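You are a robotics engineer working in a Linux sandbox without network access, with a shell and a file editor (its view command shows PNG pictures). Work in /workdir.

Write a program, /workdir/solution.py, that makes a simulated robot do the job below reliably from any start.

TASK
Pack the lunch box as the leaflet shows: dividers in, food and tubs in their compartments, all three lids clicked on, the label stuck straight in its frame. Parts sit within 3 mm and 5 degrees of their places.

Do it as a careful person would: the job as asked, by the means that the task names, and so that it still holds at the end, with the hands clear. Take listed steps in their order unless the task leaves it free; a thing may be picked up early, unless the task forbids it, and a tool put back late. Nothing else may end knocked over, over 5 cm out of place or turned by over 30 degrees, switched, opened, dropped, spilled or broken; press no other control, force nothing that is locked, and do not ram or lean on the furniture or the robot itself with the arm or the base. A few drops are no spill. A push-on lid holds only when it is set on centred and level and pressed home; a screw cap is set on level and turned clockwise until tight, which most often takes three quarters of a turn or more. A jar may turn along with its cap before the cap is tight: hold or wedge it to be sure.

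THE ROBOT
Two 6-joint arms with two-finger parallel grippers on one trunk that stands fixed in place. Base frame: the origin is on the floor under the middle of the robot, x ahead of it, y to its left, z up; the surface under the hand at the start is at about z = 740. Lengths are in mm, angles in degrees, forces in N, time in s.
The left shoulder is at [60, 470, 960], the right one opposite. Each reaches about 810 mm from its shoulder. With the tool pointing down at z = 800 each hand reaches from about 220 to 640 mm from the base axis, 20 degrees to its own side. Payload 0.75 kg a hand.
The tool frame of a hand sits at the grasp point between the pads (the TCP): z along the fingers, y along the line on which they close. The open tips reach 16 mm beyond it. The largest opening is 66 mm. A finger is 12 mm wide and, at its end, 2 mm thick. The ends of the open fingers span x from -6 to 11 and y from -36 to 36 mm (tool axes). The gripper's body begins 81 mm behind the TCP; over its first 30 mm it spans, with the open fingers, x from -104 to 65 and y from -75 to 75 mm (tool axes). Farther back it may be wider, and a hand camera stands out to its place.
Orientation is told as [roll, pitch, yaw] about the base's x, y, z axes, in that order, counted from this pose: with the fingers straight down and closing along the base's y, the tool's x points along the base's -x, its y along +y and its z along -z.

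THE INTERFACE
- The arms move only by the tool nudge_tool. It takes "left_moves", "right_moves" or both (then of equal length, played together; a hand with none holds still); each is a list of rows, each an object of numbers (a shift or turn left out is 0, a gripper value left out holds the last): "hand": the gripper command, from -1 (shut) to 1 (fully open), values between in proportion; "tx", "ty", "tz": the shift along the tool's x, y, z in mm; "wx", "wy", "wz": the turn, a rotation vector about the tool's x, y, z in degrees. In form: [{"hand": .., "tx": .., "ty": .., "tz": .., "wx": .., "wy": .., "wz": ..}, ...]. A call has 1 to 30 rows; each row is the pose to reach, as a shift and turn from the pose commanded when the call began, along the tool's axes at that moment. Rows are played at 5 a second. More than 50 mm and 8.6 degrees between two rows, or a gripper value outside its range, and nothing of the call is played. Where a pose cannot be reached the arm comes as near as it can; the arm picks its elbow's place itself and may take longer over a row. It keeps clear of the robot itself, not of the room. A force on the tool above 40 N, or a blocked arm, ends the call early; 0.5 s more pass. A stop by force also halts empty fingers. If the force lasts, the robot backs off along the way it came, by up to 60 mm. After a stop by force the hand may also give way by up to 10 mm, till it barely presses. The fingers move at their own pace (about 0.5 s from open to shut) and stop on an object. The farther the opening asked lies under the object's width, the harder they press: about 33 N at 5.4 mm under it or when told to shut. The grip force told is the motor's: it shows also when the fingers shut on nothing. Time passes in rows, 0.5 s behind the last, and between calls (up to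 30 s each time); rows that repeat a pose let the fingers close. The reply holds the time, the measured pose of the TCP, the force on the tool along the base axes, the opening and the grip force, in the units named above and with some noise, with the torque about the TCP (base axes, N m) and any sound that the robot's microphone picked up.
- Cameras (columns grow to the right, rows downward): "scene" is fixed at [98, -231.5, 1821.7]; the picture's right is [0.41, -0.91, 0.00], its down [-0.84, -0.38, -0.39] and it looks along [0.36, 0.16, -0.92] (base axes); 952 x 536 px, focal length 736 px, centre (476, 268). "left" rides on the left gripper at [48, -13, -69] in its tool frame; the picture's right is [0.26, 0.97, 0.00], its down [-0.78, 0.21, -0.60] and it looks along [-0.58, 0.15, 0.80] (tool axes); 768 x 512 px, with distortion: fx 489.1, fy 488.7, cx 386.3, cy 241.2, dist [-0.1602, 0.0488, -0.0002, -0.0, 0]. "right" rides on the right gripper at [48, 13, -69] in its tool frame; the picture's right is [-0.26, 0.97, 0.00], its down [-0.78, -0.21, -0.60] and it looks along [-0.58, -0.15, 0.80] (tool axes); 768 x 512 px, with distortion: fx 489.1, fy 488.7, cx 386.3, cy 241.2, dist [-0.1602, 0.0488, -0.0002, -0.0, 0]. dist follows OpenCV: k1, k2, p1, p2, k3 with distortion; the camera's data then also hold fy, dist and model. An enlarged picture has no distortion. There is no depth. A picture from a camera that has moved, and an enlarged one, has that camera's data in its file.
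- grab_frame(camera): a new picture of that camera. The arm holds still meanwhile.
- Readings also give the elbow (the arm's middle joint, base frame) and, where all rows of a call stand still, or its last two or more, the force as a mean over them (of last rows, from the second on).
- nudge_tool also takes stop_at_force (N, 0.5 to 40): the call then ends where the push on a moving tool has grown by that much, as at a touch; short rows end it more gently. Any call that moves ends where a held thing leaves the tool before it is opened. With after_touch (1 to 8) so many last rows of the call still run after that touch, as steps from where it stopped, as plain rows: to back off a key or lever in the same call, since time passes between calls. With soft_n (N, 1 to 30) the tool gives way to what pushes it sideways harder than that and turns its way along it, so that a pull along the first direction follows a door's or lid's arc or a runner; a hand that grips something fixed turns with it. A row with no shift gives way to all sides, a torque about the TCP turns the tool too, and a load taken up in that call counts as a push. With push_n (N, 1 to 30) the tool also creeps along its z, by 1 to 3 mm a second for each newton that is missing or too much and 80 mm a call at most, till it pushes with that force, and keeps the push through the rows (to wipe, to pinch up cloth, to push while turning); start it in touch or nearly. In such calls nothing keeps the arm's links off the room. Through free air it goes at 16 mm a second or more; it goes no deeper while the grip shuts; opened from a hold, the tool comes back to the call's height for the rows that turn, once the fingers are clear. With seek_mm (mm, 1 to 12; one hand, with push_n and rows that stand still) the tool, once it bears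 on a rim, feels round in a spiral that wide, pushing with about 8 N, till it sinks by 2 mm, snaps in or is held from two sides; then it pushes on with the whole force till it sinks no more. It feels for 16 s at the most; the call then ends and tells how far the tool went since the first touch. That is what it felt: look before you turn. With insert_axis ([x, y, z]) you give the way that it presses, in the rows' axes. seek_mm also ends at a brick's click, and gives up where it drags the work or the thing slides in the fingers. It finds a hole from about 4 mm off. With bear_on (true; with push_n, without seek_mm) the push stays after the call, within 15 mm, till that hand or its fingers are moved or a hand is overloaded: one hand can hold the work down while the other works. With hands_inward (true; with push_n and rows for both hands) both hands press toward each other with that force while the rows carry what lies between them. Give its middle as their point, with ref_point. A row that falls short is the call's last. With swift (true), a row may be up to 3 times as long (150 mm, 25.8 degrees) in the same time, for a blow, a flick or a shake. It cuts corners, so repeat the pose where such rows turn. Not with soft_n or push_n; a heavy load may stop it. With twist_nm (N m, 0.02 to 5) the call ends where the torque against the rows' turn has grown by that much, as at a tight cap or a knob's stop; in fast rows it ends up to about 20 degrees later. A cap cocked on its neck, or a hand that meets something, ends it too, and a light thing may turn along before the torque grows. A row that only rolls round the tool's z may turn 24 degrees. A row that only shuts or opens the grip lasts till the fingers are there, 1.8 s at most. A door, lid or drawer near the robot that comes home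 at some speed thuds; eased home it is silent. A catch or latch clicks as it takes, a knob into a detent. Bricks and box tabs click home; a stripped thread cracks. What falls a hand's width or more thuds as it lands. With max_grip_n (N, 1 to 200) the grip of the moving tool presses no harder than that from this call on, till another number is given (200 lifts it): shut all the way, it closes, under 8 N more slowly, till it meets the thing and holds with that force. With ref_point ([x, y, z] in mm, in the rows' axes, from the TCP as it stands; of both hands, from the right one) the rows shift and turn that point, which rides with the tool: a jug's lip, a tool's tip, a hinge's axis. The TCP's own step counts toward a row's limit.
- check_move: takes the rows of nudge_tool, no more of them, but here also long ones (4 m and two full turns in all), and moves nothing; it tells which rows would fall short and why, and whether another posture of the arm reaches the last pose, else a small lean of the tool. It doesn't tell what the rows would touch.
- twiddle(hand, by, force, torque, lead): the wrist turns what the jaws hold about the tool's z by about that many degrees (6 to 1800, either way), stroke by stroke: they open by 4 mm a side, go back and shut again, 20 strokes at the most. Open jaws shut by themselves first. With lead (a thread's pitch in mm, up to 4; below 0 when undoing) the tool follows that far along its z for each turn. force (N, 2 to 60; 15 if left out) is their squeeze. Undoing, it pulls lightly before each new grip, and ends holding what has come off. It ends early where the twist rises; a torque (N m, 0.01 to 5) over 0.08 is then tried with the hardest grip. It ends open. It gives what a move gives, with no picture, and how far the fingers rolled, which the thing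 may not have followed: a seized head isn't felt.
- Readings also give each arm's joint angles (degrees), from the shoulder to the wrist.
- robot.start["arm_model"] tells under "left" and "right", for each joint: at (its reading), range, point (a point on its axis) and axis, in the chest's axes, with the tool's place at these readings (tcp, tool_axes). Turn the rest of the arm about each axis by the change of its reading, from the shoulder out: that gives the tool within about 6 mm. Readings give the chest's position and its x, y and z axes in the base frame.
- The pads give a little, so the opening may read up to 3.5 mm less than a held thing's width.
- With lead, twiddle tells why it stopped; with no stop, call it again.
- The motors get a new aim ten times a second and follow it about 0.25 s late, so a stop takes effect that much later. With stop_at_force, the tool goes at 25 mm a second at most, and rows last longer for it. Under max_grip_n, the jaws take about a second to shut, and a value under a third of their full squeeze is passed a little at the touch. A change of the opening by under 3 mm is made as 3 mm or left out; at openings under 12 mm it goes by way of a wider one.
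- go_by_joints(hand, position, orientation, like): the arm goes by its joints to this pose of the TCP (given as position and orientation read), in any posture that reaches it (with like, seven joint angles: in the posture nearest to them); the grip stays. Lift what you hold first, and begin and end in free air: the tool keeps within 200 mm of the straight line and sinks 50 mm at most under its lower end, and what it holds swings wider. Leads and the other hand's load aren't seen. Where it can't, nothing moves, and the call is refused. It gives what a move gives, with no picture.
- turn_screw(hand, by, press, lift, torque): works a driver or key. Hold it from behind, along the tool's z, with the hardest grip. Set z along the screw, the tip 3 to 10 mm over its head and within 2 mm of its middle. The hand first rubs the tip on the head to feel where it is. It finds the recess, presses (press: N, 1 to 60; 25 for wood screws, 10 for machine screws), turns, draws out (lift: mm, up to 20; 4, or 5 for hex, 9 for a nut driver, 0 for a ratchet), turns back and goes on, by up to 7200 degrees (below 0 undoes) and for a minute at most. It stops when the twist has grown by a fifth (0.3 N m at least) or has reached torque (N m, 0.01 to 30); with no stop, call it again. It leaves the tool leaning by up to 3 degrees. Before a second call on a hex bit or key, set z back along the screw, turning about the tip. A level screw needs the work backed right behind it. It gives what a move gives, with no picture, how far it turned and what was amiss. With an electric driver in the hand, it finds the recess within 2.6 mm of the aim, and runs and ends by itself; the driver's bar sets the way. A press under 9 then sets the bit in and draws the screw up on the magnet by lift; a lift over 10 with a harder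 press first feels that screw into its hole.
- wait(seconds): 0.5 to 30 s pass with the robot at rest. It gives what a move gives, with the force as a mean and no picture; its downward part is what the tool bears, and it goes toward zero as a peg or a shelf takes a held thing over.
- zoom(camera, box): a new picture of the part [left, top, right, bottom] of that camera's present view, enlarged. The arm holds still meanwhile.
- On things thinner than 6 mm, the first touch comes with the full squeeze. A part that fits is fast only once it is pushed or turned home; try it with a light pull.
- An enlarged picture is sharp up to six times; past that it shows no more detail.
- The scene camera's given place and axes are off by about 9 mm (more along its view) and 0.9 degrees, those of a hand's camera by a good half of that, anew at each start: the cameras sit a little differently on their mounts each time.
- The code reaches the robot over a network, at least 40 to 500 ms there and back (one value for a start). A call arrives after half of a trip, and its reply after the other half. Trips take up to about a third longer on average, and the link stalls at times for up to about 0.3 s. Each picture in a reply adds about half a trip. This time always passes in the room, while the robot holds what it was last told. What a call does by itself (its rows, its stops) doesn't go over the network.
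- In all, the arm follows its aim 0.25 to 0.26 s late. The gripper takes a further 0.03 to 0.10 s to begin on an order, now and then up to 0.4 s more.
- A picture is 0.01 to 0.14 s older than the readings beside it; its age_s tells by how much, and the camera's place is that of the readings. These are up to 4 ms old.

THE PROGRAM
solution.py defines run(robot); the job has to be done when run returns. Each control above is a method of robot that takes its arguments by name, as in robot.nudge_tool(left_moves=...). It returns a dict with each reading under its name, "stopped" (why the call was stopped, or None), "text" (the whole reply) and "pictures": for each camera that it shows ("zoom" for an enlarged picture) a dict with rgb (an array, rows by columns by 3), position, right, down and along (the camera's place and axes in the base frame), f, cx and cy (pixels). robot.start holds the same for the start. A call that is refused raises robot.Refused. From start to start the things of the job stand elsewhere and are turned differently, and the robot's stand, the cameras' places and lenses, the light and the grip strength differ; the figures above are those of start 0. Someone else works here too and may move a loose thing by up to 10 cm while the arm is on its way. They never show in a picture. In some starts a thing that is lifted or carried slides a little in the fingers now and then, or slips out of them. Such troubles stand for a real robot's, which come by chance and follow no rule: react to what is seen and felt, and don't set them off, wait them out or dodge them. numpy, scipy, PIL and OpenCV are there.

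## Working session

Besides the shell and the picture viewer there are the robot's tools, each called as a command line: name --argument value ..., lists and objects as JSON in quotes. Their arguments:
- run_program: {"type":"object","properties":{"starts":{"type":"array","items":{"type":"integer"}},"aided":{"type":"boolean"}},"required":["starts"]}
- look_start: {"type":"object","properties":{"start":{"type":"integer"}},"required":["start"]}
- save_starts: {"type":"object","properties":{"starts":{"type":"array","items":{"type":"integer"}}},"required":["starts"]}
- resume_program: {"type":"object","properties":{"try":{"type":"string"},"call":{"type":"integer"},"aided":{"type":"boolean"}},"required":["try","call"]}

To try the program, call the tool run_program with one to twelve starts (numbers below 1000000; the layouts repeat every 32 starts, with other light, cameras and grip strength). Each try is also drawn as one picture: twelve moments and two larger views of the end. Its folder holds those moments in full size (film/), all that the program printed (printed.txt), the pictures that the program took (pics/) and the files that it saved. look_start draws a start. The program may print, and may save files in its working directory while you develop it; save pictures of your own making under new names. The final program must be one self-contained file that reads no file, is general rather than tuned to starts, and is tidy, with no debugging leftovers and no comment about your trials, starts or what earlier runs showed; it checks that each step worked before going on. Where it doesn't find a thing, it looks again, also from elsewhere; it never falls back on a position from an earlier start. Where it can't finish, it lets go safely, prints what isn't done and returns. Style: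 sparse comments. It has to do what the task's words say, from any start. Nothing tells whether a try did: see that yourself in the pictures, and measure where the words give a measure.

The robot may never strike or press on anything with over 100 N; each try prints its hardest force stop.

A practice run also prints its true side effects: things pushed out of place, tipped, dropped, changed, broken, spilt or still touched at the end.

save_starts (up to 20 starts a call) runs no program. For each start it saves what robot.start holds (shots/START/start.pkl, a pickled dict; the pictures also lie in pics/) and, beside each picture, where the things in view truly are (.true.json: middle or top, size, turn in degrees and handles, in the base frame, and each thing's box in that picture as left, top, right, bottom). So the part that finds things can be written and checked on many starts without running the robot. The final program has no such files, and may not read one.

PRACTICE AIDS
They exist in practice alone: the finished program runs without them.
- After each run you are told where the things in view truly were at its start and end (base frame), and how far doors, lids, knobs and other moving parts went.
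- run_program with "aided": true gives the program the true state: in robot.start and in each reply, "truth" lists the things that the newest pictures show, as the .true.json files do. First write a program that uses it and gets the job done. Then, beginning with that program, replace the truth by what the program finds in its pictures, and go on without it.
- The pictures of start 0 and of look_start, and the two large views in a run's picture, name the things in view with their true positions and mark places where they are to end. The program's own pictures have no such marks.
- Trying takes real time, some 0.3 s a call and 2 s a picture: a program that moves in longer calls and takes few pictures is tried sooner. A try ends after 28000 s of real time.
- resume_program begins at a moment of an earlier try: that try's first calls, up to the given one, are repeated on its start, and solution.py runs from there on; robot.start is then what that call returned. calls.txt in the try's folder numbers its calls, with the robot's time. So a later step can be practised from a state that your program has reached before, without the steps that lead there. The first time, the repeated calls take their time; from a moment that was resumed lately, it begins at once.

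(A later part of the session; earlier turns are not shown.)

run_program --starts '[33,34,35,38,40,41]' --aided true

```text
start 33: the program ran to its end; ended at 1270 s after 635 calls; force stops 0; side effects: none; picture: runs/054_start33/film.png
truly, at the start (base frame, mm): cream lunch box middle [331.0, -161.0, 765.0], turned -104.0 degrees; long divider middle [563.0, -192.0, 766.0], turned -79.0 degrees; short divider middle [494.0, -206.0, 766.0], turned -79.0 degrees; short divider middle [529.0, -199.0, 766.0], turned -79.0 degrees; small croquette middle [302.0, 250.0, 759.0], turned -90.0 degrees; glazed rib middle [303.0, 150.0, 758.0], turned -90.0 degrees; rice roll slice middle [304.0, 54.0, 755.0], turned -90.0 degrees; rice roll slice middle [228.0, 54.0, 755.0], turned -90.0 degrees; chicken bite middle [225.0, 253.0, 758.0], turned -90.0 degrees; chicken bite middle [225.0, 186.0, 758.0], turned -90.0 degrees; chicken bite middle [225.0, 119.0, 758.0], turned -90.0 degrees; radish tub middle [399.0, 78.0, 755.0], turned 167.0 degrees; sauce tub middle [495.0, 86.0, 755.0], turned -13.0 degrees; lunch box label middle [494.0, -418.0, 815.0], turned -94.0 degrees; round tub lid middle [534.0, -22.0, 745.0], turned 98.0 degrees; round tub lid middle [498.0, 228.0, 745.0], turned -130.0 degrees
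truly, at the end (base frame, mm): cream lunch box middle [331.0, -165.0, 765.0], turned -103.0 degrees; long divider middle [331.0, -164.0, 764.0], turned -103.0 degrees; short divider middle [340.0, -125.0, 764.0], turned -13.0 degrees; short divider middle [322.0, -204.0, 764.0], turned -13.0 degrees; small croquette middle [392.0, -95.0, 759.0], turned -102.0 degrees; glazed rib middle [373.0, -175.0, 758.0], turned -102.0 degrees; rice roll slice middle [304.0, 55.0, 755.0], turned -90.0 degrees; rice roll slice middle [228.0, 54.0, 755.0], turned -90.0 degrees; chicken bite middle [378.0, -236.0, 758.0], turned 43.0 degrees; chicken bite middle [337.0, -248.0, 758.0], turned -139.0 degrees; chicken bite middle [369.0, -274.0, 758.0], turned -39.0 degrees; radish tub middle [399.0, 78.0, 755.0], turned 167.0 degrees; sauce tub middle [495.0, 86.0, 755.0], turned -13.0 degrees; lunch box label middle [494.0, -418.0, 815.0], turned -94.0 degrees; round tub lid middle [534.0, -22.0, 745.0], turned 98.0 degrees; round tub lid middle [498.0, 228.0, 745.0], turned -130.0 degrees

start 34: the program ran to its end; ended at 1736 s after 780 calls; force stops 0; side effects: none; picture: runs/054_start34/film.png
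truly, at the start (base frame, mm): cream lunch box middle [348.0, -179.0, 765.0], turned -86.0 degrees; long divider middle [564.0, -134.0, 766.0], turned -89.0 degrees; short divider middle [494.0, -136.0, 766.0], turned -89.0 degrees; short divider middle [529.0, -135.0, 766.0], turned -89.0 degrees; small croquette middle [323.0, 278.0, 759.0], turned -85.0 degrees; glazed rib middle [332.0, 178.0, 758.0], turned -85.0 degrees; rice roll slice middle [340.0, 83.0, 755.0], turned -85.0 degrees; rice roll slice middle [264.0, 77.0, 755.0], turned -85.0 degrees; chicken bite middle [245.0, 276.0, 758.0], turned -85.0 degrees; chicken bite middle [251.0, 209.0, 758.0], turned -85.0 degrees; chicken bite middle [256.0, 142.0, 758.0], turned -85.0 degrees; radish tub middle [486.0, 235.0, 755.0], turned 91.0 degrees; sauce tub middle [589.0, 235.0, 755.0], turned -17.0 degrees; lunch box label middle [482.0, -386.0, 815.0], turned -101.0 degrees; round tub lid middle [452.0, 28.0, 745.0], turned -165.0 degrees; round tub lid middle [547.0, 131.0, 745.0], turned 150.0 degrees
truly, at the end (base frame, mm): cream lunch box middle [350.0, -173.0, 765.0], turned -77.0 degrees; long divider middle [349.0, -173.0, 764.0], turned -77.0 degrees; short divider middle [358.0, -212.0, 764.0], turned -167.0 degrees; short divider middle [340.0, -134.0, 764.0], turned -167.0 degrees; small croquette middle [374.0, -86.0, 759.0], turned -77.0 degrees; glazed rib middle [391.0, -163.0, 758.0], turned -77.0 degrees; rice roll slice middle [340.0, 83.0, 755.0], turned -85.0 degrees; rice roll slice middle [264.0, 77.0, 755.0], turned -85.0 degrees; chicken bite middle [422.0, -219.0, 758.0], turned 117.0 degrees; chicken bite middle [356.0, -1.0, 756.0], turned 116.0 degrees; chicken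 bite middle [430.0, -257.0, 758.0], turned -88.0 degrees; radish tub middle [486.0, 235.0, 755.0], turned 91.0 degrees; sauce tub middle [589.0, 235.0, 755.0], turned -17.0 degrees; lunch box label middle [482.0, -386.0, 815.0], turned -101.0 degrees; round tub lid middle [452.0, 28.0, 745.0], turned -165.0 degrees; round tub lid middle [547.0, 131.0, 745.0], turned 150.0 degrees

start 35: the program ran to its end; ended at 974 s after 447 calls; force stops 0; side effects: none; picture: runs/054_start35/film.png
truly, at the start (base frame, mm): cream lunch box middle [380.0, -140.0, 765.0], turned -99.0 degrees; long divider middle [607.0, -226.0, 766.0], turned -88.0 degrees; short divider middle [537.0, -228.0, 766.0], turned -88.0 degrees; short divider middle [572.0, -227.0, 766.0], turned -88.0 degrees; small croquette middle [359.0, 273.0, 759.0], turned -92.0 degrees; glazed rib middle [357.0, 174.0, 758.0], turned -92.0 degrees; rice roll slice middle [353.0, 78.0, 755.0], turned -92.0 degrees; rice roll slice middle [277.0, 81.0, 755.0], turned -92.0 degrees; chicken bite middle [282.0, 280.0, 758.0], turned -92.0 degrees; chicken bite middle [280.0, 213.0, 758.0], turned -92.0 degrees; chicken bite middle [278.0, 146.0, 758.0], turned -92.0 degrees; radish tub middle [505.0, 194.0, 755.0], turned -68.0 degrees; sauce tub middle [561.0, 46.0, 755.0], turned 173.0 degrees; lunch box label middle [540.0, -425.0, 815.0], turned -112.0 degrees; round tub lid middle [527.0, 312.0, 745.0], turned -113.0 degrees; round tub lid middle [672.0, 138.0, 745.0], turned -16.0 degrees
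truly, at the end (base frame, mm): cream lunch box middle [375.0, -135.0, 765.0], turned -98.0 degrees; long divider middle [375.0, -134.0, 764.0], turned -98.0 degrees; short divider middle [370.0, -174.0, 764.0], turned -8.0 degrees; short divider middle [380.0, -94.0, 764.0], turned -8.0 degrees; small croquette middle [427.0, -61.0, 759.0], turned -98.0 degrees; glazed rib middle [418.0, -139.0, 758.0], turned -97.0 degrees; rice roll slice middle [353.0, 78.0, 755.0], turned -92.0 degrees; rice roll slice middle [277.0, 81.0, 755.0], turned -92.0 degrees; chicken bite middle [452.0, 36.0, 754.0], turned -22.0 degrees; chicken bite middle [280.0, 213.0, 758.0], turned -92.0 degrees; chicken bite middle [278.0, 146.0, 758.0], turned -92.0 degrees; radish tub middle [505.0, 194.0, 755.0], turned -68.0 degrees; sauce tub middle [561.0, 46.0, 755.0], turned 173.0 degrees; lunch box label middle [540.0, -425.0, 815.0], turned -112.0 degrees; round tub lid middle [527.0, 312.0, 745.0], turned -113.0 degrees; round tub lid middle [672.0, 138.0, 745.0], turned -16.0 degrees

start 38: the program ran to its end; ended at 678 s after 311 calls; force stops 0; side effects: none; picture: runs/054_start38/film.png
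truly, at the start (base frame, mm): cream lunch box middle [335.0, -204.0, 765.0], turned 92.0 degrees; long divider middle [559.0, -286.0, 766.0], turned -92.0 degrees; short divider middle [489.0, -284.0, 766.0], turned -92.0 degrees; short divider middle [524.0, -285.0, 766.0], turned -92.0 degrees; small croquette middle [359.0, 224.0, 759.0], turned -90.0 degrees; glazed rib middle [359.0, 124.0, 758.0], turned -90.0 degrees; rice roll slice middle [358.0, 28.0, 755.0], turned -90.0 degrees; rice roll slice middle [282.0, 29.0, 755.0], turned -90.0 degrees; chicken bite middle [281.0, 228.0, 758.0], turned -90.0 degrees; chicken bite middle [281.0, 161.0, 758.0], turned -90.0 degrees; chicken bite middle [281.0, 94.0, 758.0], turned -90.0 degrees; radish tub middle [652.0, 78.0, 755.0], turned 30.0 degrees; sauce tub middle [536.0, 21.0, 755.0], turned -64.0 degrees; lunch box label middle [467.0, -553.0, 815.0], turned -95.0 degrees; round tub lid middle [494.0, 148.0, 745.0], turned -21.0 degrees; round tub lid middle [586.0, 206.0, 745.0], turned 152.0 degrees
truly, at the end (base frame, mm): cream lunch box middle [337.0, -197.0, 765.0], turned 94.0 degrees; long divider middle [337.0, -197.0, 764.0], turned -86.0 degrees; short divider middle [339.0, -237.0, 764.0], turned -176.0 degrees; short divider middle [334.0, -157.0, 764.0], turned -176.0 degrees; small croquette middle [374.0, -114.0, 759.0], turned 94.0 degrees; glazed rib middle [381.0, -195.0, 758.0], turned -86.0 degrees; rice roll slice middle [358.0, 28.0, 755.0], turned -90.0 degrees; rice roll slice middle [282.0, 29.0, 755.0], turned -90.0 degrees; chicken bite middle [281.0, 228.0, 758.0], turned -90.0 degrees; chicken bite middle [281.0, 161.0, 758.0], turned -90.0 degrees; chicken bite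 middle [353.0, -216.0, 775.0], turned -108.0 degrees; radish tub middle [652.0, 78.0, 755.0], turned 30.0 degrees; sauce tub middle [536.0, 21.0, 755.0], turned -64.0 degrees; lunch box label middle [467.0, -553.0, 815.0], turned -95.0 degrees; round tub lid middle [494.0, 148.0, 745.0], turned -21.0 degrees; round tub lid middle [586.0, 206.0, 745.0], turned 152.0 degrees

start 40: the program ran to its end; ended at 112 s after 54 calls; force stops 0; side effects: none; picture: runs/054_start40/film.png
truly, at the start (base frame, mm): cream lunch box middle [366.0, -174.0, 765.0], turned -8.0 degrees; long divider middle [602.0, -125.0, 766.0], turned -90.0 degrees; short divider middle [532.0, -125.0, 766.0], turned -90.0 degrees; short divider middle [567.0, -125.0, 766.0], turned -90.0 degrees; small croquette middle [350.0, 251.0, 759.0], turned -89.0 degrees; glazed rib middle [351.0, 151.0, 758.0], turned -89.0 degrees; rice roll slice middle [352.0, 56.0, 755.0], turned -89.0 degrees; rice roll slice middle [276.0, 55.0, 755.0], turned -89.0 degrees; chicken bite middle [272.0, 254.0, 758.0], turned -89.0 degrees; chicken bite middle [272.0, 187.0, 758.0], turned -89.0 degrees; chicken bite middle [273.0, 120.0, 758.0], turned -89.0 degrees; radish tub middle [476.0, 39.0, 755.0], turned 63.0 degrees; sauce tub middle [579.0, 38.0, 755.0], turned 1.0 degrees; lunch box label middle [486.0, -458.0, 815.0], turned -79.0 degrees; round tub lid middle [733.0, 214.0, 745.0], turned -175.0 degrees; round tub lid middle [599.0, 274.0, 745.0], turned 104.0 degrees
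truly, at the end (base frame, mm): cream lunch box middle [366.0, -174.0, 765.0], turned -8.0 degrees; long divider middle [602.0, -125.0, 766.0], turned -90.0 degrees; short divider middle [532.0, -125.0, 766.0], turned -90.0 degrees; short divider middle [567.0, -125.0, 766.0], turned -90.0 degrees; glazed rib middle [351.0, 151.0, 758.0], turned -89.0 degrees; rice roll slice middle [352.0, 56.0, 755.0], turned -89.0 degrees; rice roll slice middle [276.0, 55.0, 755.0], turned -89.0 degrees; chicken bite middle [272.0, 254.0, 758.0], turned -89.0 degrees; chicken bite middle [272.0, 187.0, 758.0], turned -89.0 degrees; chicken bite middle [273.0, 120.0, 758.0], turned -89.0 degrees; radish tub middle [476.0, 39.0, 755.0], turned 63.0 degrees; sauce tub middle [579.0, 38.0, 755.0], turned 1.0 degrees; lunch box label middle [486.0, -458.0, 815.0], turned -79.0 degrees; round tub lid middle [733.0, 214.0, 745.0], turned -175.0 degrees; round tub lid middle [599.0, 274.0, 745.0], turned 104.0 degrees; lunch box lid middle [320.0, -503.0, 755.0], turned -87.0 degrees
arm, [picture for _, picture in shots])
    ~~~~~~~~~~~~~~~~^^^^^^^^^^^^^^^^^^^^^^^^^^^^^^^^^^^^^^^^
  File "solution.py", line 711, in see_fingers
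    raise Failed("the %s hand's camera doesn't make out the fingers" % arm.side)
<run_path>.Failed: the left hand's camera doesn't make out the fingers

start 41: the program ran to its end; ended at 730 s after 302 calls; force stops 0; side effects: none; picture: runs/054_start41/film.png
truly, at the start (base frame, mm): cream lunch box middle [376.0, -109.0, 765.0], turned 82.0 degrees; long divider middle [612.0, -193.0, 766.0], turned -82.0 degrees; short divider middle [543.0, -202.0, 766.0], turned -82.0 degrees; short divider middle [577.0, -198.0, 766.0], turned -82.0 degrees; small croquette middle [389.0, 312.0, 759.0], turned -98.0 degrees; glazed rib middle [376.0, 213.0, 758.0], turned -98.0 degrees; rice roll slice middle [363.0, 119.0, 755.0], turned -98.0 degrees; rice roll slice middle [288.0, 129.0, 755.0], turned -98.0 degrees; chicken bite middle [312.0, 327.0, 758.0], turned -98.0 degrees; chicken bite middle [303.0, 261.0, 758.0], turned -98.0 degrees; chicken bite middle [294.0, 194.0, 758.0], turned -98.0 degrees; radish tub middle [542.0, 82.0, 755.0], turned 137.0 degrees; sauce tub middle [555.0, 186.0, 755.0], turned -140.0 degrees; lunch box label middle [554.0, -478.0, 815.0], turned -62.0 degrees; round tub lid middle [567.0, 301.0, 745.0], turned -81.0 degrees; round tub lid middle [658.0, 197.0, 745.0], turned 54.0 degrees
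truly, at the end (base frame, mm): cream lunch box middle [371.0, -104.0, 765.0], turned 81.0 degrees; long divider middle [371.0, -104.0, 764.0], turned -99.0 degrees; short divider middle [365.0, -144.0, 764.0], turned -9.0 degrees; short divider middle [378.0, -64.0, 764.0], turned -9.0 degrees; small croquette middle [426.0, -32.0, 759.0], turned -99.0 degrees; glazed rib middle [413.0, -110.0, 758.0], turned -99.0 degrees; rice roll slice middle [363.0, 119.0, 755.0], turned -98.0 degrees; rice roll slice middle [288.0, 129.0, 755.0], turned -98.0 degrees; chicken bite middle [416.0, -135.0, 785.0], turned 163.0 degrees; chicken bite middle [303.0, 261.0, 758.0], turned -98.0 degrees; chicken bite middle [294.0, 194.0, 758.0], turned -98.0 degrees; radish tub middle [542.0, 82.0, 755.0], turned 137.0 degrees; sauce tub middle [555.0, 186.0, 755.0], turned -140.0 degrees; lunch box label middle [554.0, -478.0, 815.0], turned -62.0 degrees; round tub lid middle [567.0, 301.0, 745.0], turned -81.0 degrees; round tub lid middle [658.0, 197.0, 745.0], turned 54.0 degrees
```

```bash
cd /workdir && cat src/30_calib.py; head -20 runs/054_start40/dev.txt | cut -c1-200
```

```text
# ---------------------------------------------------------------- calibration

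BOX = np.array([123.0, 88.5, 50.0])
RIM = rectangle(BOX[0], BOX[1], BOX[2], 12, 4)
RIM_LINE = frame_marks(BOX[0] - 0.3, BOX[1] - 0.3, BOX[2], 12, 4)


def finger_outline():
    """The edges of the open fingers' last 30 mm that the hand's camera sees against the room, in tool axes."""
    parts, y = [], OPENING / 2
    for s in (-1, 1):
        parts.append(segment([-2.15, s * (y + 0.27), 14], [-11.27, s * (y + 2.71), -12], [-1, 0, 0], 2))
        parts.append(segment([0, s * (y + 0.08), 16], [5, s * (y + 0.08), 16.42], [0, 0, 1], 1))
        parts.append(segment([8.88, s * (y + 2.39), 14], [14.18, s * (y + 13.9), -12], [0.3, s, 0], 2))
    return joined(parts)


def signed_distance(mask):
    mask = mask.astype(np.uint8)
    return cv2.distanceTransform(1 - mask, cv2.DIST_L2, 5) - cv2.distanceTransform(mask, cv2.DIST_L2, 5)


def dark_mask(view):
    level = cv2.blur(view.rgb.max(2), (3, 3))
    return cv2.dilate((level < 0.27 * np.percentile(level, 80)).astype(np.uint8), np.ones((5, 5))) > 0


def best_shifts(view, image, outline, reach, turn, count=1):
    """The poses of the camera that best lay an outline on the picture's edges, by trying all."""
    smooth = cv2.GaussianBlur(image, (0, 0), 3.5)
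    clear = cv2.erode((~view.hidden).astype(np.uint8), np.ones((11, 11)), borderValue=0)
    clear[[0, -1]] = clear[:, [0, -1]] = 0
    grad = [cv2.Sobel(smooth, cv2.CV_32F, 1 - k, k) * clear for k in (0, 1)]
    cap = np.percentile(np.hypot(*grad), 98.5)
    shifts = np.array(list(itertools.product(np.arange(-reach, reach + 1, 4), repeat=2)))
    found = []
    for roll, ahead in itertools.product(np.arange(-turn, turn + 0.1, 1.5), np.array([-1.5, 0, 1.5]) * turn):
        pose = view.pose * Pose([0, 0, ahead], rz(roll))
        uv = view.project(outline[0], pose)
        normal = view.edges(image, outline, 1, 0, pose)[2]
        col, row = np.moveaxis(np.clip(np.round(uv + shifts[:, None]), 0, view.size - 1).astype(int), -1, 0)
        score = np.clip(-grad[0][row, col] * normal[:, 0] - grad[1][row, col] * normal[:, 1], -cap / 2, cap).sum(1)
        du, dv = np.degrees(shifts[score.argmax()] / view.f)
        found.append((score.max(), pose * Pose(R=rot([dv, -du, 0]))))
    return [pose for _, pose in sorted(found, key=lambda entry: -entry[0])[:count]]


def fit_camera(view, image, outline, least, reaches, sigma):
    """The camera's pose from known edges: pose, information, points on an edge, points in sight."""
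    start = view.pose
    x, info, hits, in_sight = fit_edges(
        [(view, image, least, lambda y: placed(start * start.nudged(y).inv(), outline))], sigma, reaches)
    return start.nudged(x), info, hits, in_sight


def rim_outline(box, eye):
    """The rim's outer edge, less the sides that are seen from outside and so have no clear edge."""
    rim = placed(box, RIM)
    return rim[:, ((eye - rim[0]) * rim[1]).sum(1) < 0]


def softened(info, shift, turn):
    """A square root of a pose's information, given that the pose itself is only known so well."""
    floor = np.diag(np.repeat([shift, turn], 3) ** 2)
    return np.linalg.cholesky(np.linalg.inv(np.linalg.inv(info + 1e-6 * np.eye(6)) + floor)).T


def table_tint(view, box):
    """The camera's colour cast, from the grey table round the box."""
    points = box(joined(rectangle(BOX[0] + d, BOX[1] + d, 0, 0, 4) for d in (20, 35, 50, 70))[0])
    uv = view.project(points[view.shows(points)])
    colours = np.column_stack([view.sample(view.rgb[..., k], uv) for k in range(3)])
    colours = colours[(colours.max(1) > 0.45 * np.percentile(colours.max(1), 75)) & (colours.min(1) < 245)]
    tints = colours / colours.mean(1, keepdims=True)
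    tint = np.median(tints, 0)
    for _ in range(4):
        distance = np.abs(tints - tint).max(1)
        tint = np.median(tints[distance <= np.percentile(distance, 50)], 0)
    return tint * view.white / np.mean(tint * view.white)


def sight_rim(view, box, reach=0, turn=0.0):
    """Where the camera is if the box stands as given: pose and information, or None."""
    outline, start, best = rim_outline(box, view.pose.p), view.pose, (0, None)
    for guess in best_shifts(view, view.grey, outline, reach, turn, 4) if reach else [start]:
        view.pose = guess
        view.pose = fit_camera(view, view.grey, outline, 3, (12, 6), [6, 6, 6, 1.2, 1.2, 1.2])[0]
        pose, info, hits, in_sight = fit_camera(view, view.grey, outline, 3, (4, 2), [15, 15, 15, 3, 3, 3])
        if hits > max(35, 0.75 * in_sight, best[0]):
            best = (hits, (pose, info))
    view.pose = start
    return best[1]


class Calibration:
    """The arms' errors and the box's pose, from pictures of the box's rim and of the fingers."""
    # For each arm: joint offsets, shift and tilt of its base, shift and turn of its camera.
    ARM_SIGMA = [1.5, 0.4, 0.4, 3, 2, 3] + [1.5, 2, 1.2, 0.3, 0.5] + [6, 6, 6, 0.7, 0.7, 0.7]

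    def __init__(self, arms, box):
        self.arms, self.box = arms, box
        self.first_box = box
        self.x = np.zeros(37)
        self.sightings, self.mounts, self.tints = {}, {}, {}

    @staticmethod
    def parts(arm, x):
        return x[:6], Pose(arm.shoulder + x[6:9], rot([*x[9:11], 0])) * Pose(-arm.shoulder), arm.told_mount.nudged(x[11:])

    def apply(self, x):
        for arm, part in zip(self.arms, (x[:17], x[17:34])):
            arm.calibrated, arm.base, arm.mount = self.parts(arm, part)
            arm.offset = arm.calibrated
        self.box = self.first_box.nudged(np.r_[x[34:36], 0, 0, 0, x[36]])

    def errors(self, x):
        self.apply(x)
        errors = []
        for (arm, _), (q, seen, axes, weight) in self.sightings.items():
            error = seen.to(self.box.inv() * arm.forward(q) * arm.mount)
            errors.append(weight @ np.r_[axes @ error[:3], axes @ error[3:]])
        return np.array(errors + [weight @ seen.to(arm.mount) for arm, (seen, weight) in self.mounts.items()])

    def update(self):
        self.x = solve(lambda x: self.errors(x).ravel(), self.x, 2 * self.ARM_SIGMA + [20, 20, 2], scale=3.0)[0]
        self.apply(self.x)

    def see_fingers(self, arm, pictures):
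        """The fingers are what stays dark in all pictures."""
        view, outline = View(pictures[0], arm.told_mount), finger_outline()
        level = np.max([picture["rgb"].max(2) for picture in pictures], 0).astype(np.float32)
        cut = 0.55 * np.percentile(level, 80)
        distance, sigma = signed_distance(cv2.blur(level, (3, 3)) < cut), [6, 6, 6, 0.7, 0.7, 0.7]
        x = np.zeros(6)
        for scale in (40.0, 10.0, 3.0):
            x = solve(lambda y: view.sample(distance, view.project(outline[0], arm.told_mount.nudged(y)), 0) / scale,
                      x, sigma, scale=1.0, rounds=8)[0]
        view.pose = arm.told_mount.nudged(x)
        pose, info, hits, _ = fit_camera(view, -np.minimum(level, 1.25 * cut), outline, 4, (5, 3, 2), sigma)
        if hits < 0.7 * outline.shape[1]:
            raise Failed("the %s hand's camera doesn't make out the fingers" % arm.side)
        self.mounts[arm] = (pose, softened(info, 0.1, 0.07))

    def see_box(self, arm, key, q, picture, reach, turn):
        view = View(picture, arm.forward(q) * arm.mount)
        view.hidden = dark_mask(view)
        seen = sight_rim(view, self.box, reach, turn)
        self.sightings.pop((arm, key), None)
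        if seen:
            self.tints[arm, key] = table_tint(View(picture, seen[0]), self.box)
            self.sightings[arm, key] = (q, self.box.inv() * seen[0], self.box.R, softened(4 * seen[1], 0.25, 0.08))

    def fit(self, arm, shots):
        """Returns how many of the pictures agree with the result."""
        self.see_fingers(arm, [picture for _, picture in shots])
        self.update()
        for reach, turn in ((108, 7.5), (40, 3.0), (0, 0)):
            for key, (q, picture) in enumerate(shots):
                self.see_box(arm, key, q, picture, reach, turn)
            self.update()
        tints = sorted((tint for key, tint in self.tints.items() if key[0] is arm), key=lambda tint: tint[0] / tint[2])
        arm.white = tints[len(tints) // 3] if tints else arm.white
        errors = np.linalg.norm(self.errors(self.x), axis=1)
        return sum(key[0] is arm and error < 12 for key, error in zip(self.sightings, errors))

    def stations(self, arm, count):
        """Postures that show the box and between them tell most about the arm."""
        def camera(q, x):
            offset, base, mount = self.parts(arm, x)
            return base * arm.told(q + offset) * mount

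        options, target = [], self.box.p + UP * 40
        outward = bearing(target - arm.shoulder)
        for turn, pitch, roll, distance in itertools.product((-120, -80, -40, 0, 40, 80, 120), (-35, -15, 5, 25),
                                                             (-22, 0, 22), (230, 300, 380, 450)):
            R = rz(outward + turn) @ ry(pitch) @ rx(roll) @ DOWNWARD
            sight = R @ arm.told_mount.R @ unit([0, -0.2, 1])
            tool = Pose(target - distance * sight - R @ arm.told_mount.p, R)
            q = arm.joints(tool, None, 20, 12)
            if q is None or q[4] < 25 or tool.p[2] < TABLE + 150 or tool.p[0] > self.box.p[0] + 90:
                continue
            if sight[2] > -0.56 or norm(tool.p[:2] - arm.shoulder[:2]) < 200:
                continue
            eye = camera(q, np.zeros(17))
            J = np.column_stack([eye.to(camera(q, step)) / 0.01 for step in 0.01 * np.eye(17)])
            options.append((q, J * np.repeat([1, 4], 3)[:, None] * 230 / distance))
        info, chosen = np.diag(1 / np.square(self.ARM_SIGMA)), []
        for _ in range(min(count, len(options))):
            best = max(range(len(options)), key=lambda k: np.linalg.slogdet(info + options[k][1].T @ options[k][1])[1])
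            q, J = options.pop(best)
            info += J.T @ J
            chosen.append(q)
        return sorted(chosen, key=lambda q: q[5])

    def run(self, arm, count=7):
        shots = []
        for q in self.stations(arm, count):
            arm.swing(q, gap=OPENING)
            if not shots:
                arm.feel_play()
            arm.relax()
            picture = arm.picture()
            shots.append((arm.q, picture))
        return self.fit(arm, shots) >= count - 2


def find_box(view):
    """The box in a wide view: an evenly bright rectangle of its size with darker ground all round."""
    step = 3.0
    top, seen, grid = view.flat(view.grey, (430, -100), (330, 480), TABLE + BOX[2], step)
    top = np.log(top + 5)
    ground = np.median(top[seen & (top > np.percentile(top[seen], 45))])
    rough = np.abs(top - cv2.medianBlur(top, 5))
    top = np.clip(top - ground, -0.1, 0.45)
    offsets = np.stack(np.meshgrid(*[np.arange(-56, 57) * step] * 2, 0, indexing="ij"), -1)[:, :, 0]
    best = (-np.inf, None)
    for yaw in range(-135, 45, 3):
        beyond = (np.abs(offsets @ rz(yaw))[..., :2] - BOX[:2]).max(-1)
        inner, band, outer = (np.float32(m / m.sum()) for m in
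                              (beyond < -25, (beyond < 0) & (beyond >= -9), (beyond > 3) & (beyond < 20)))
        score = cv2.filter2D(top, -1, (inner + band) / 2 - outer) - 12 * cv2.filter2D(rough, -1, inner)
        if score.max() > best[0]:
            best = (score.max(), standing(*grid.reshape(-1, 3)[score.argmax(), :2], TABLE, yaw))
    return best[1] if best[0] > 0.05 else None
[4]    scene [ 7.7  -1.34 -1.48  0.33  0.24 -0.48] 372 374
Traceback (most recent call last):
  File "solution.py", line 2586, in run
    _R[0] = _Log(robot); _run(_R[0])
                         ~~~~^^^^^^^
  File "solution.py", line 2524, in run
    c = boot(robot)
  File "solution.py", line 2503, in boot
    c = Job(robot, leaflet()); c.calibrate(); dbg('box', c.box.pose.p, c.box.pose.yaw, truth_of('cream lunch'), [a.white for a in c.arms], c.scene_white)
                               ~~~~~~~~~~~^^
  File "solution.py", line 1511, in calibrate
    agreed = calibration.run(arm) and agreed
             ~~~~~~~~~~~~~~~^^^^^
  File "solution.py", line 774, in run
    return self.fit(arm, shots) >= count - 2
           ~~~~~~~~^^^^^^^^^^^^
  File "solution.py", line 725, in fit
    self.see_fingers(arm, [picture for _, picture in shots])
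    ~~~~~~~~~~~~~~~~^^^^^^^^^^^^^^^^^^^^^^^^^^^^^^^^^^^^^^^^
  File "solution.py", line 711, in see_fingers
```

```bash
cd /workdir && for s in 33 34 35 38 41; do echo == $s; awk '/DROPPED/{f=1} f' runs/054_start$s/dev.txt | grep -E "DROPPED|LOOK|ROLL|mishap|<call|relay|boxed|FAILED|DONE|END" | grep -v "test drop" | uniq | cut -c1-120 | sed -E 's/ +/ /g; s/lean ([0-9]+) (\[[^]]*\]).*/lean \1 \2/' | head -60; done
```

```text
== 33
[296] DROPPED [ 350.27 -216.82 744. ]
[300] LOOK [ 328.67 -245.11 744. ] [([333.0, -246.0, 757.0], -21.0, 152)] [-0.38 0.29 0.88]
[300] ROLL False
[301] chicken bite right relay cost 11.7 lean 0 [362. -10. 740.]
 <call 312 t=616.0> stopped in row 7 (right hand): the held thing left the tool; the commanded pose is now the measure
[312] mishap the right hand was stopped on its way
[316] LOOK [ 330.51 -241.39 744. ] [([335.0, -243.0, 757.0], -20.0, 146)] [0.18 0.38 0.91]
[316] ROLL False
[317] chicken bite right relay cost 26.3 lean 16 [362. -10. 740.]
[340] LOOK [357.75 -22.97 740. ] [([362.0, -24.0, 751.0], -7.0, 158)] [-0.37 -0.26 0.89]
[340] ROLL (np.float64(46.55546243951989), 'left', 33.0000000000077, 39.9999999999923)
[351] mishap the left hand met something on its way down
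[361] LOOK [356.02 -17.1 740. ] [([359.0, -18.0, 756.0], 140.0, 79)] [ 0.54 0.84 -0.08]
[361] ROLL None
[362] chicken bite right relay cost 2.6 lean 5 [482. -58. 740.]
[377] LOOK [480.58 -59.18 740. ] [([483.0, -60.0, 756.0], 131.0, 79)] [ 0.77 0.64 -0.02]
[377] ROLL (np.float64(14.150885129921221), 'right', 32.99999999999997, 40.0)
[393] LOOK [485.65 -60.37 740. ] [([490.0, -60.0, 754.0], 16.0, 0)] None
[394] chicken bite right boxed cost 12.3 lean 21 [ 373.27 -237.52 744. ]
[419] LOOK [ 373.41 -235.83 744. ] [([378.0, -236.0, 758.0], 43.0, 0)] None
[421] chicken bite left relay cost 2.9 lean 0 [364. -10. 740.]
[443] chicken bite right boxed cost 8.7 lean 24 [ 363.94 -274.75 744. ]
[469] LOOK [ 373.48 -235.73 744. ] [([378.0, -236.0, 758.0], 43.0, 0)] None
[469] chicken bite right boxed cost 14.4 lean 23 [ 363.95 -274.74 744. ]
[488] LOOK [ 373.44 -235.76 744. ] [([378.0, -236.0, 758.0], 43.0, 0)] None
[490] chicken bite left relay cost 3.2 lean 0 [392. 0. 740.]
[508] chicken bite right boxed cost 3.6 lean 0 [ 332.93 -247.34 744. ]
[526] DROPPED [ 295.04 -204.2 744. ]
[529] LOOK [ 373.33 -235.81 744. ] [([378.0, -236.0, 758.0], 43.0, 0)] None
[531] LOOK [ 281.91 -248.63 744. ] [([286.0, -248.0, 755.0], 6.0, 156)] [-0.04 -0.33 0.94]
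[531] ROLL False
[532] chicken bite right relay cost 21.7 lean 21 [392. 0. 740.]
[556] LOOK [392.15 -1.29 740. ] [([396.0, -1.0, 751.0], 51.0, 156)] [ 0.23 -0.23 0.95]
[556] ROLL (np.float64(46.53848714065498), 'left', 32.99999999999997, 40.0)
[577] LOOK [393.61 -0.36 740. ] [([397.0, -2.0, 756.0], 154.0, 79)] [ 0.42 0.91 -0.05]
[577] ROLL (np.float64(18.516803129966576), 'right', 25.0, 40.0)
[601] LOOK [390.21 5.18 740. ] [([394.0, 5.0, 754.0], -131.0, 0)] None
[601] chicken bite right boxed cost 4.0 lean 0 [ 332.93 -247.34 744. ]
[633] LOOK [ 373.03 -236.66 744. ] [([378.0, -236.0, 758.0], 43.0, 0)] None
[634] LOOK [ 332.4 -247.66 744. ] [([337.0, -248.0, 758.0], -139.0, 0)] None
DONE
[635] END [([378.0, -236.0, 758.0], 43.0, 0), ([337.0, -248.0, 758.0], -139.0, 0), ([369.0, -274.0, 758.0], -39.0, 0)]
== 34
[287] DROPPED [ 364.24 -219.9 744. ]
[291] LOOK [ 368.17 -226.76 744. ] [([357.0, -221.0, 798.0], -126.0, 0)] None
[291] chicken bite right boxed cost 13.6 lean 21 [ 422.51 -226.16 744. ]
[306] mishap the fingers missed the chicken bite
[313] LOOK [ 322.87 -159.63 744. ] [([319.0, -161.0, 755.0], -163.0, 156)] [-0.2 0.28 0.94]
[313] ROLL False
[314] chicken bite right relay cost 16.2 lean 20 [ 582. -256. 740.]
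[341] LOOK [ 581.67 -256.26 740. ] [([577.0, -258.0, 751.0], 155.0, 158)] [0.34 0.12 0.93]
[341] ROLL (np.float64(48.5642833805341), 'right', 33.000000000000085, 40.00000000000006)
[359] LOOK [ 587.96 -250.96 740. ] [([584.0, -252.0, 755.0], -164.0, 83)] [-0.79 0.61 -0.08]
[359] ROLL None
[360] chicken bite right relay cost 2.0 lean 12 [386. 2. 740.]
[369] mishap the fingers missed the chicken bite
[374] LOOK [ 587.72 -244.12 740. ] [([584.0, -246.0, 755.0], 121.0, 74)] [-0.95 0.25 -0.19]
[374] ROLL None
[375] chicken bite right relay cost 1.8 lean 12 [364. 0. 740.]
[393] LOOK [363.14 -3.55 740. ] [([362.0, -4.0, 755.0], 157.0, 74)] [-0.93 -0.29 -0.2 ]
[393] ROLL (np.float64(24.987528950368713), 'left', 40.000000000000256, 33.00000000000034)
[411] LOOK [362.52 -2.4 740. ] [([360.0, -3.0, 754.0], 117.0, 0)] None
[411] chicken bite right boxed cost 9.4 lean 23 [ 426.96 -216.24 744. ]
[433] LOOK [ 425.94 -217.36 744. ] [([422.0, -219.0, 758.0], 117.0, 0)] None
[435] chicken bite left relay cost 0.9 lean 5 [358. -2. 740.]
[452] chicken bite right boxed cost 6.6 lean 23 [ 435.37 -256. 744. ]
[480] LOOK [ 425.98 -217.33 744. ] [([422.0, -219.0, 758.0], 117.0, 0)] None
[482] chicken bite left relay cost 1.0 lean 5 [358. -2. 740.]
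[499] chicken bite right boxed cost 2.7 lean 0 [ 395.43 -245.18 744. ]
[518] DROPPED [ 342.8 -230.97 744. ]
[521] LOOK [ 426.01 -217.31 744. ] [([422.0, -219.0, 758.0], 117.0, 0)] None
[523] LOOK [ 351.39 -256.23 744. ] [([348.0, -257.0, 755.0], -139.0, 156)] [-0.33 0.01 0.94]
[523] ROLL False
[524] chicken bite right relay cost 12.0 lean 5 [282. -14. 740.]
[543] LOOK [284.22 -15.07 740. ] [([282.0, -15.0, 751.0], -109.0, 156)] [-0.25 0.18 0.95]
[543] ROLL None
[544] chicken bite left relay cost 1.2 lean 10 [384. 2. 740.]
[562] LOOK [382.87 0.54 740. ] [([381.0, 0.0, 751.0], -97.0, 156)] [-0.33 0.01 0.94]
[562] ROLL None
[563] chicken bite left relay cost 1.3 lean 10 [282. -14. 740.]
[584] LOOK [282.86 -15.87 740. ] [([281.0, -16.0, 751.0], -113.0, 156)] [-0.27 0.07 0.96]
[584] ROLL None
[585] chicken bite left relay cost 1.2 lean 10 [382. 2. 740.]
[606] LOOK [381.26 -0.46 740. ] [([379.0, -1.0, 751.0], -98.0, 156)] [-0.33 0.01 0.94]
[606] ROLL None
[607] chicken bite left relay cost 1.2 lean 10 [270. -16. 740.]
[625] LOOK [269.76 -14.34 740. ] [([268.0, -14.0, 751.0], -115.0, 156)] [-0.25 0.18 0.95]
[625] ROLL (np.float64(69.46136838921737), 'left', 15.000000000003041, 46.00000000000077)
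[630] mishap the left hand met something on its way down
[635] LOOK [ 426.03 -217.89 744. ] [([422.0, -219.0, 758.0], 117.0, 0)] None
[637] LOOK [269.74 -14.31 740. ] [([268.0, -14.0, 751.0], -115.0, 156)] [-0.27 0.07 0.96]
[637] ROLL None
[638] chicken bite left relay cost 1.1 lean 10 [370. 0. 740.]
[657] LOOK [369.95 -1.32 740. ] [([368.0, -2.0, 751.0], -101.0, 156)] [-0.33 0.01 0.94]
[657] ROLL None
[658] chicken bite left relay cost 1.7 lean 12 [246. -22. 740.]
[675] LOOK [246. -21.98 740. ] [([244.0, -22.0, 751.0], -115.0, 156)] [-0.27 0.07 0.96]
[675] ROLL None
[676] chicken bite left relay cost 1.7 lean 12 [360. -2. 740.]
[694] LOOK [358.19 -1.14 740. ] [([356.0, -1.0, 751.0], -98.0, 156)] [-0.33 0.01 0.94]
[694] ROLL None
[695] chicken bite left relay cost 1.5 lean 0 [250. -20. 740.]
[710] LOOK [250.63 -18.53 740. ] [([248.0, -18.0, 751.0], -68.0, 156)] [-0.21 -0.16 0.97]
== 35
[312] DROPPED [ 396.82 -180.37 744. ]
[316] LOOK [ 391.48 -209.87 744. ] [([396.0, -212.0, 755.0], -160.0, 158)] [0.23 0.3 0.93]
[316] ROLL False
[317] chicken bite right relay cost 11.5 lean 5 [250. -4. 740.]
[339] LOOK [247. -5.98 740. ] [([254.0, -7.0, 751.0], -121.0, 156)] [-0.25 0.18 0.95]
[339] ROLL (np.float64(60.42487624371508), 'left', 25.0, 40.0)
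[365] LOOK [251.29 -8.71 740. ] [([257.0, -11.0, 755.0], 165.0, 101)] [0.16 0.91 0.39]
[365] ROLL None
[366] chicken bite left relay cost 2.0 lean 12 [440. 36. 740.]
[385] LOOK [437.23 34.88 740. ] [([444.0, 31.0, 755.0], -166.0, 101)] [-0.24 0.9 0.35]
[385] ROLL None
[386] chicken bite left relay cost 1.9 lean 12 [250. -4. 740.]
[401] LOOK [251.81 -3.72 740. ] [([258.0, -6.0, 756.0], -179.0, 79)] [-0.13 0.99 -0.06]
[401] ROLL None
[402] chicken bite left relay cost 1.8 lean 5 [440. 36. 740.]
[421] LOOK [438.25 36.67 740. ] [([445.0, 33.0, 756.0], -170.0, 79)] [-0.26 0.97 -0.03]
[421] ROLL (np.float64(37.85356217619444), 'right', 25.0, 40.0)
[435] mishap the right hand met something on its way down
[437] mishap the right hand met something on its way down
[439] mishap the right hand met something on its way down
[441] mishap the right hand met something on its way down
[441] mishap the right hand can't reach its place
FAILED the chicken bite doesn't go into its place
 c.pack(c.things[:8]); print('DONE')
 boxed = self.deliver(thing, plan, self.take(thing, plan), boxed)
[447] END [([452.0, 36.0, 754.0], -22.0, 0), ([280.0, 213.0, 758.0], -92.0, 0), ([278.0, 146.0, 758.0], -92.0, 0)]
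== 38
[300] DROPPED [ 368.99 -219.7 744. ]
FAILED the chicken bite isn't to be found
 c.pack(c.things[:8]); print('DONE')
[311] END [([281.0, 228.0, 758.0], -90.0, 0), ([281.0, 161.0, 758.0], -90.0, 0), ([353.0, -216.0, 775.0], -108.0, 59)]
== 41
[291] DROPPED [ 413.33 -140.87 744. ]
FAILED the chicken bite isn't to be found
 c.pack(c.things[:8]); print('DONE')
[302] END [([416.0, -135.0, 785.0], 163.0, 56), ([303.0, 261.0, 758.0], -98.0, 0), ([294.0, 194.0, 758.0], -98.0, 0)]
```

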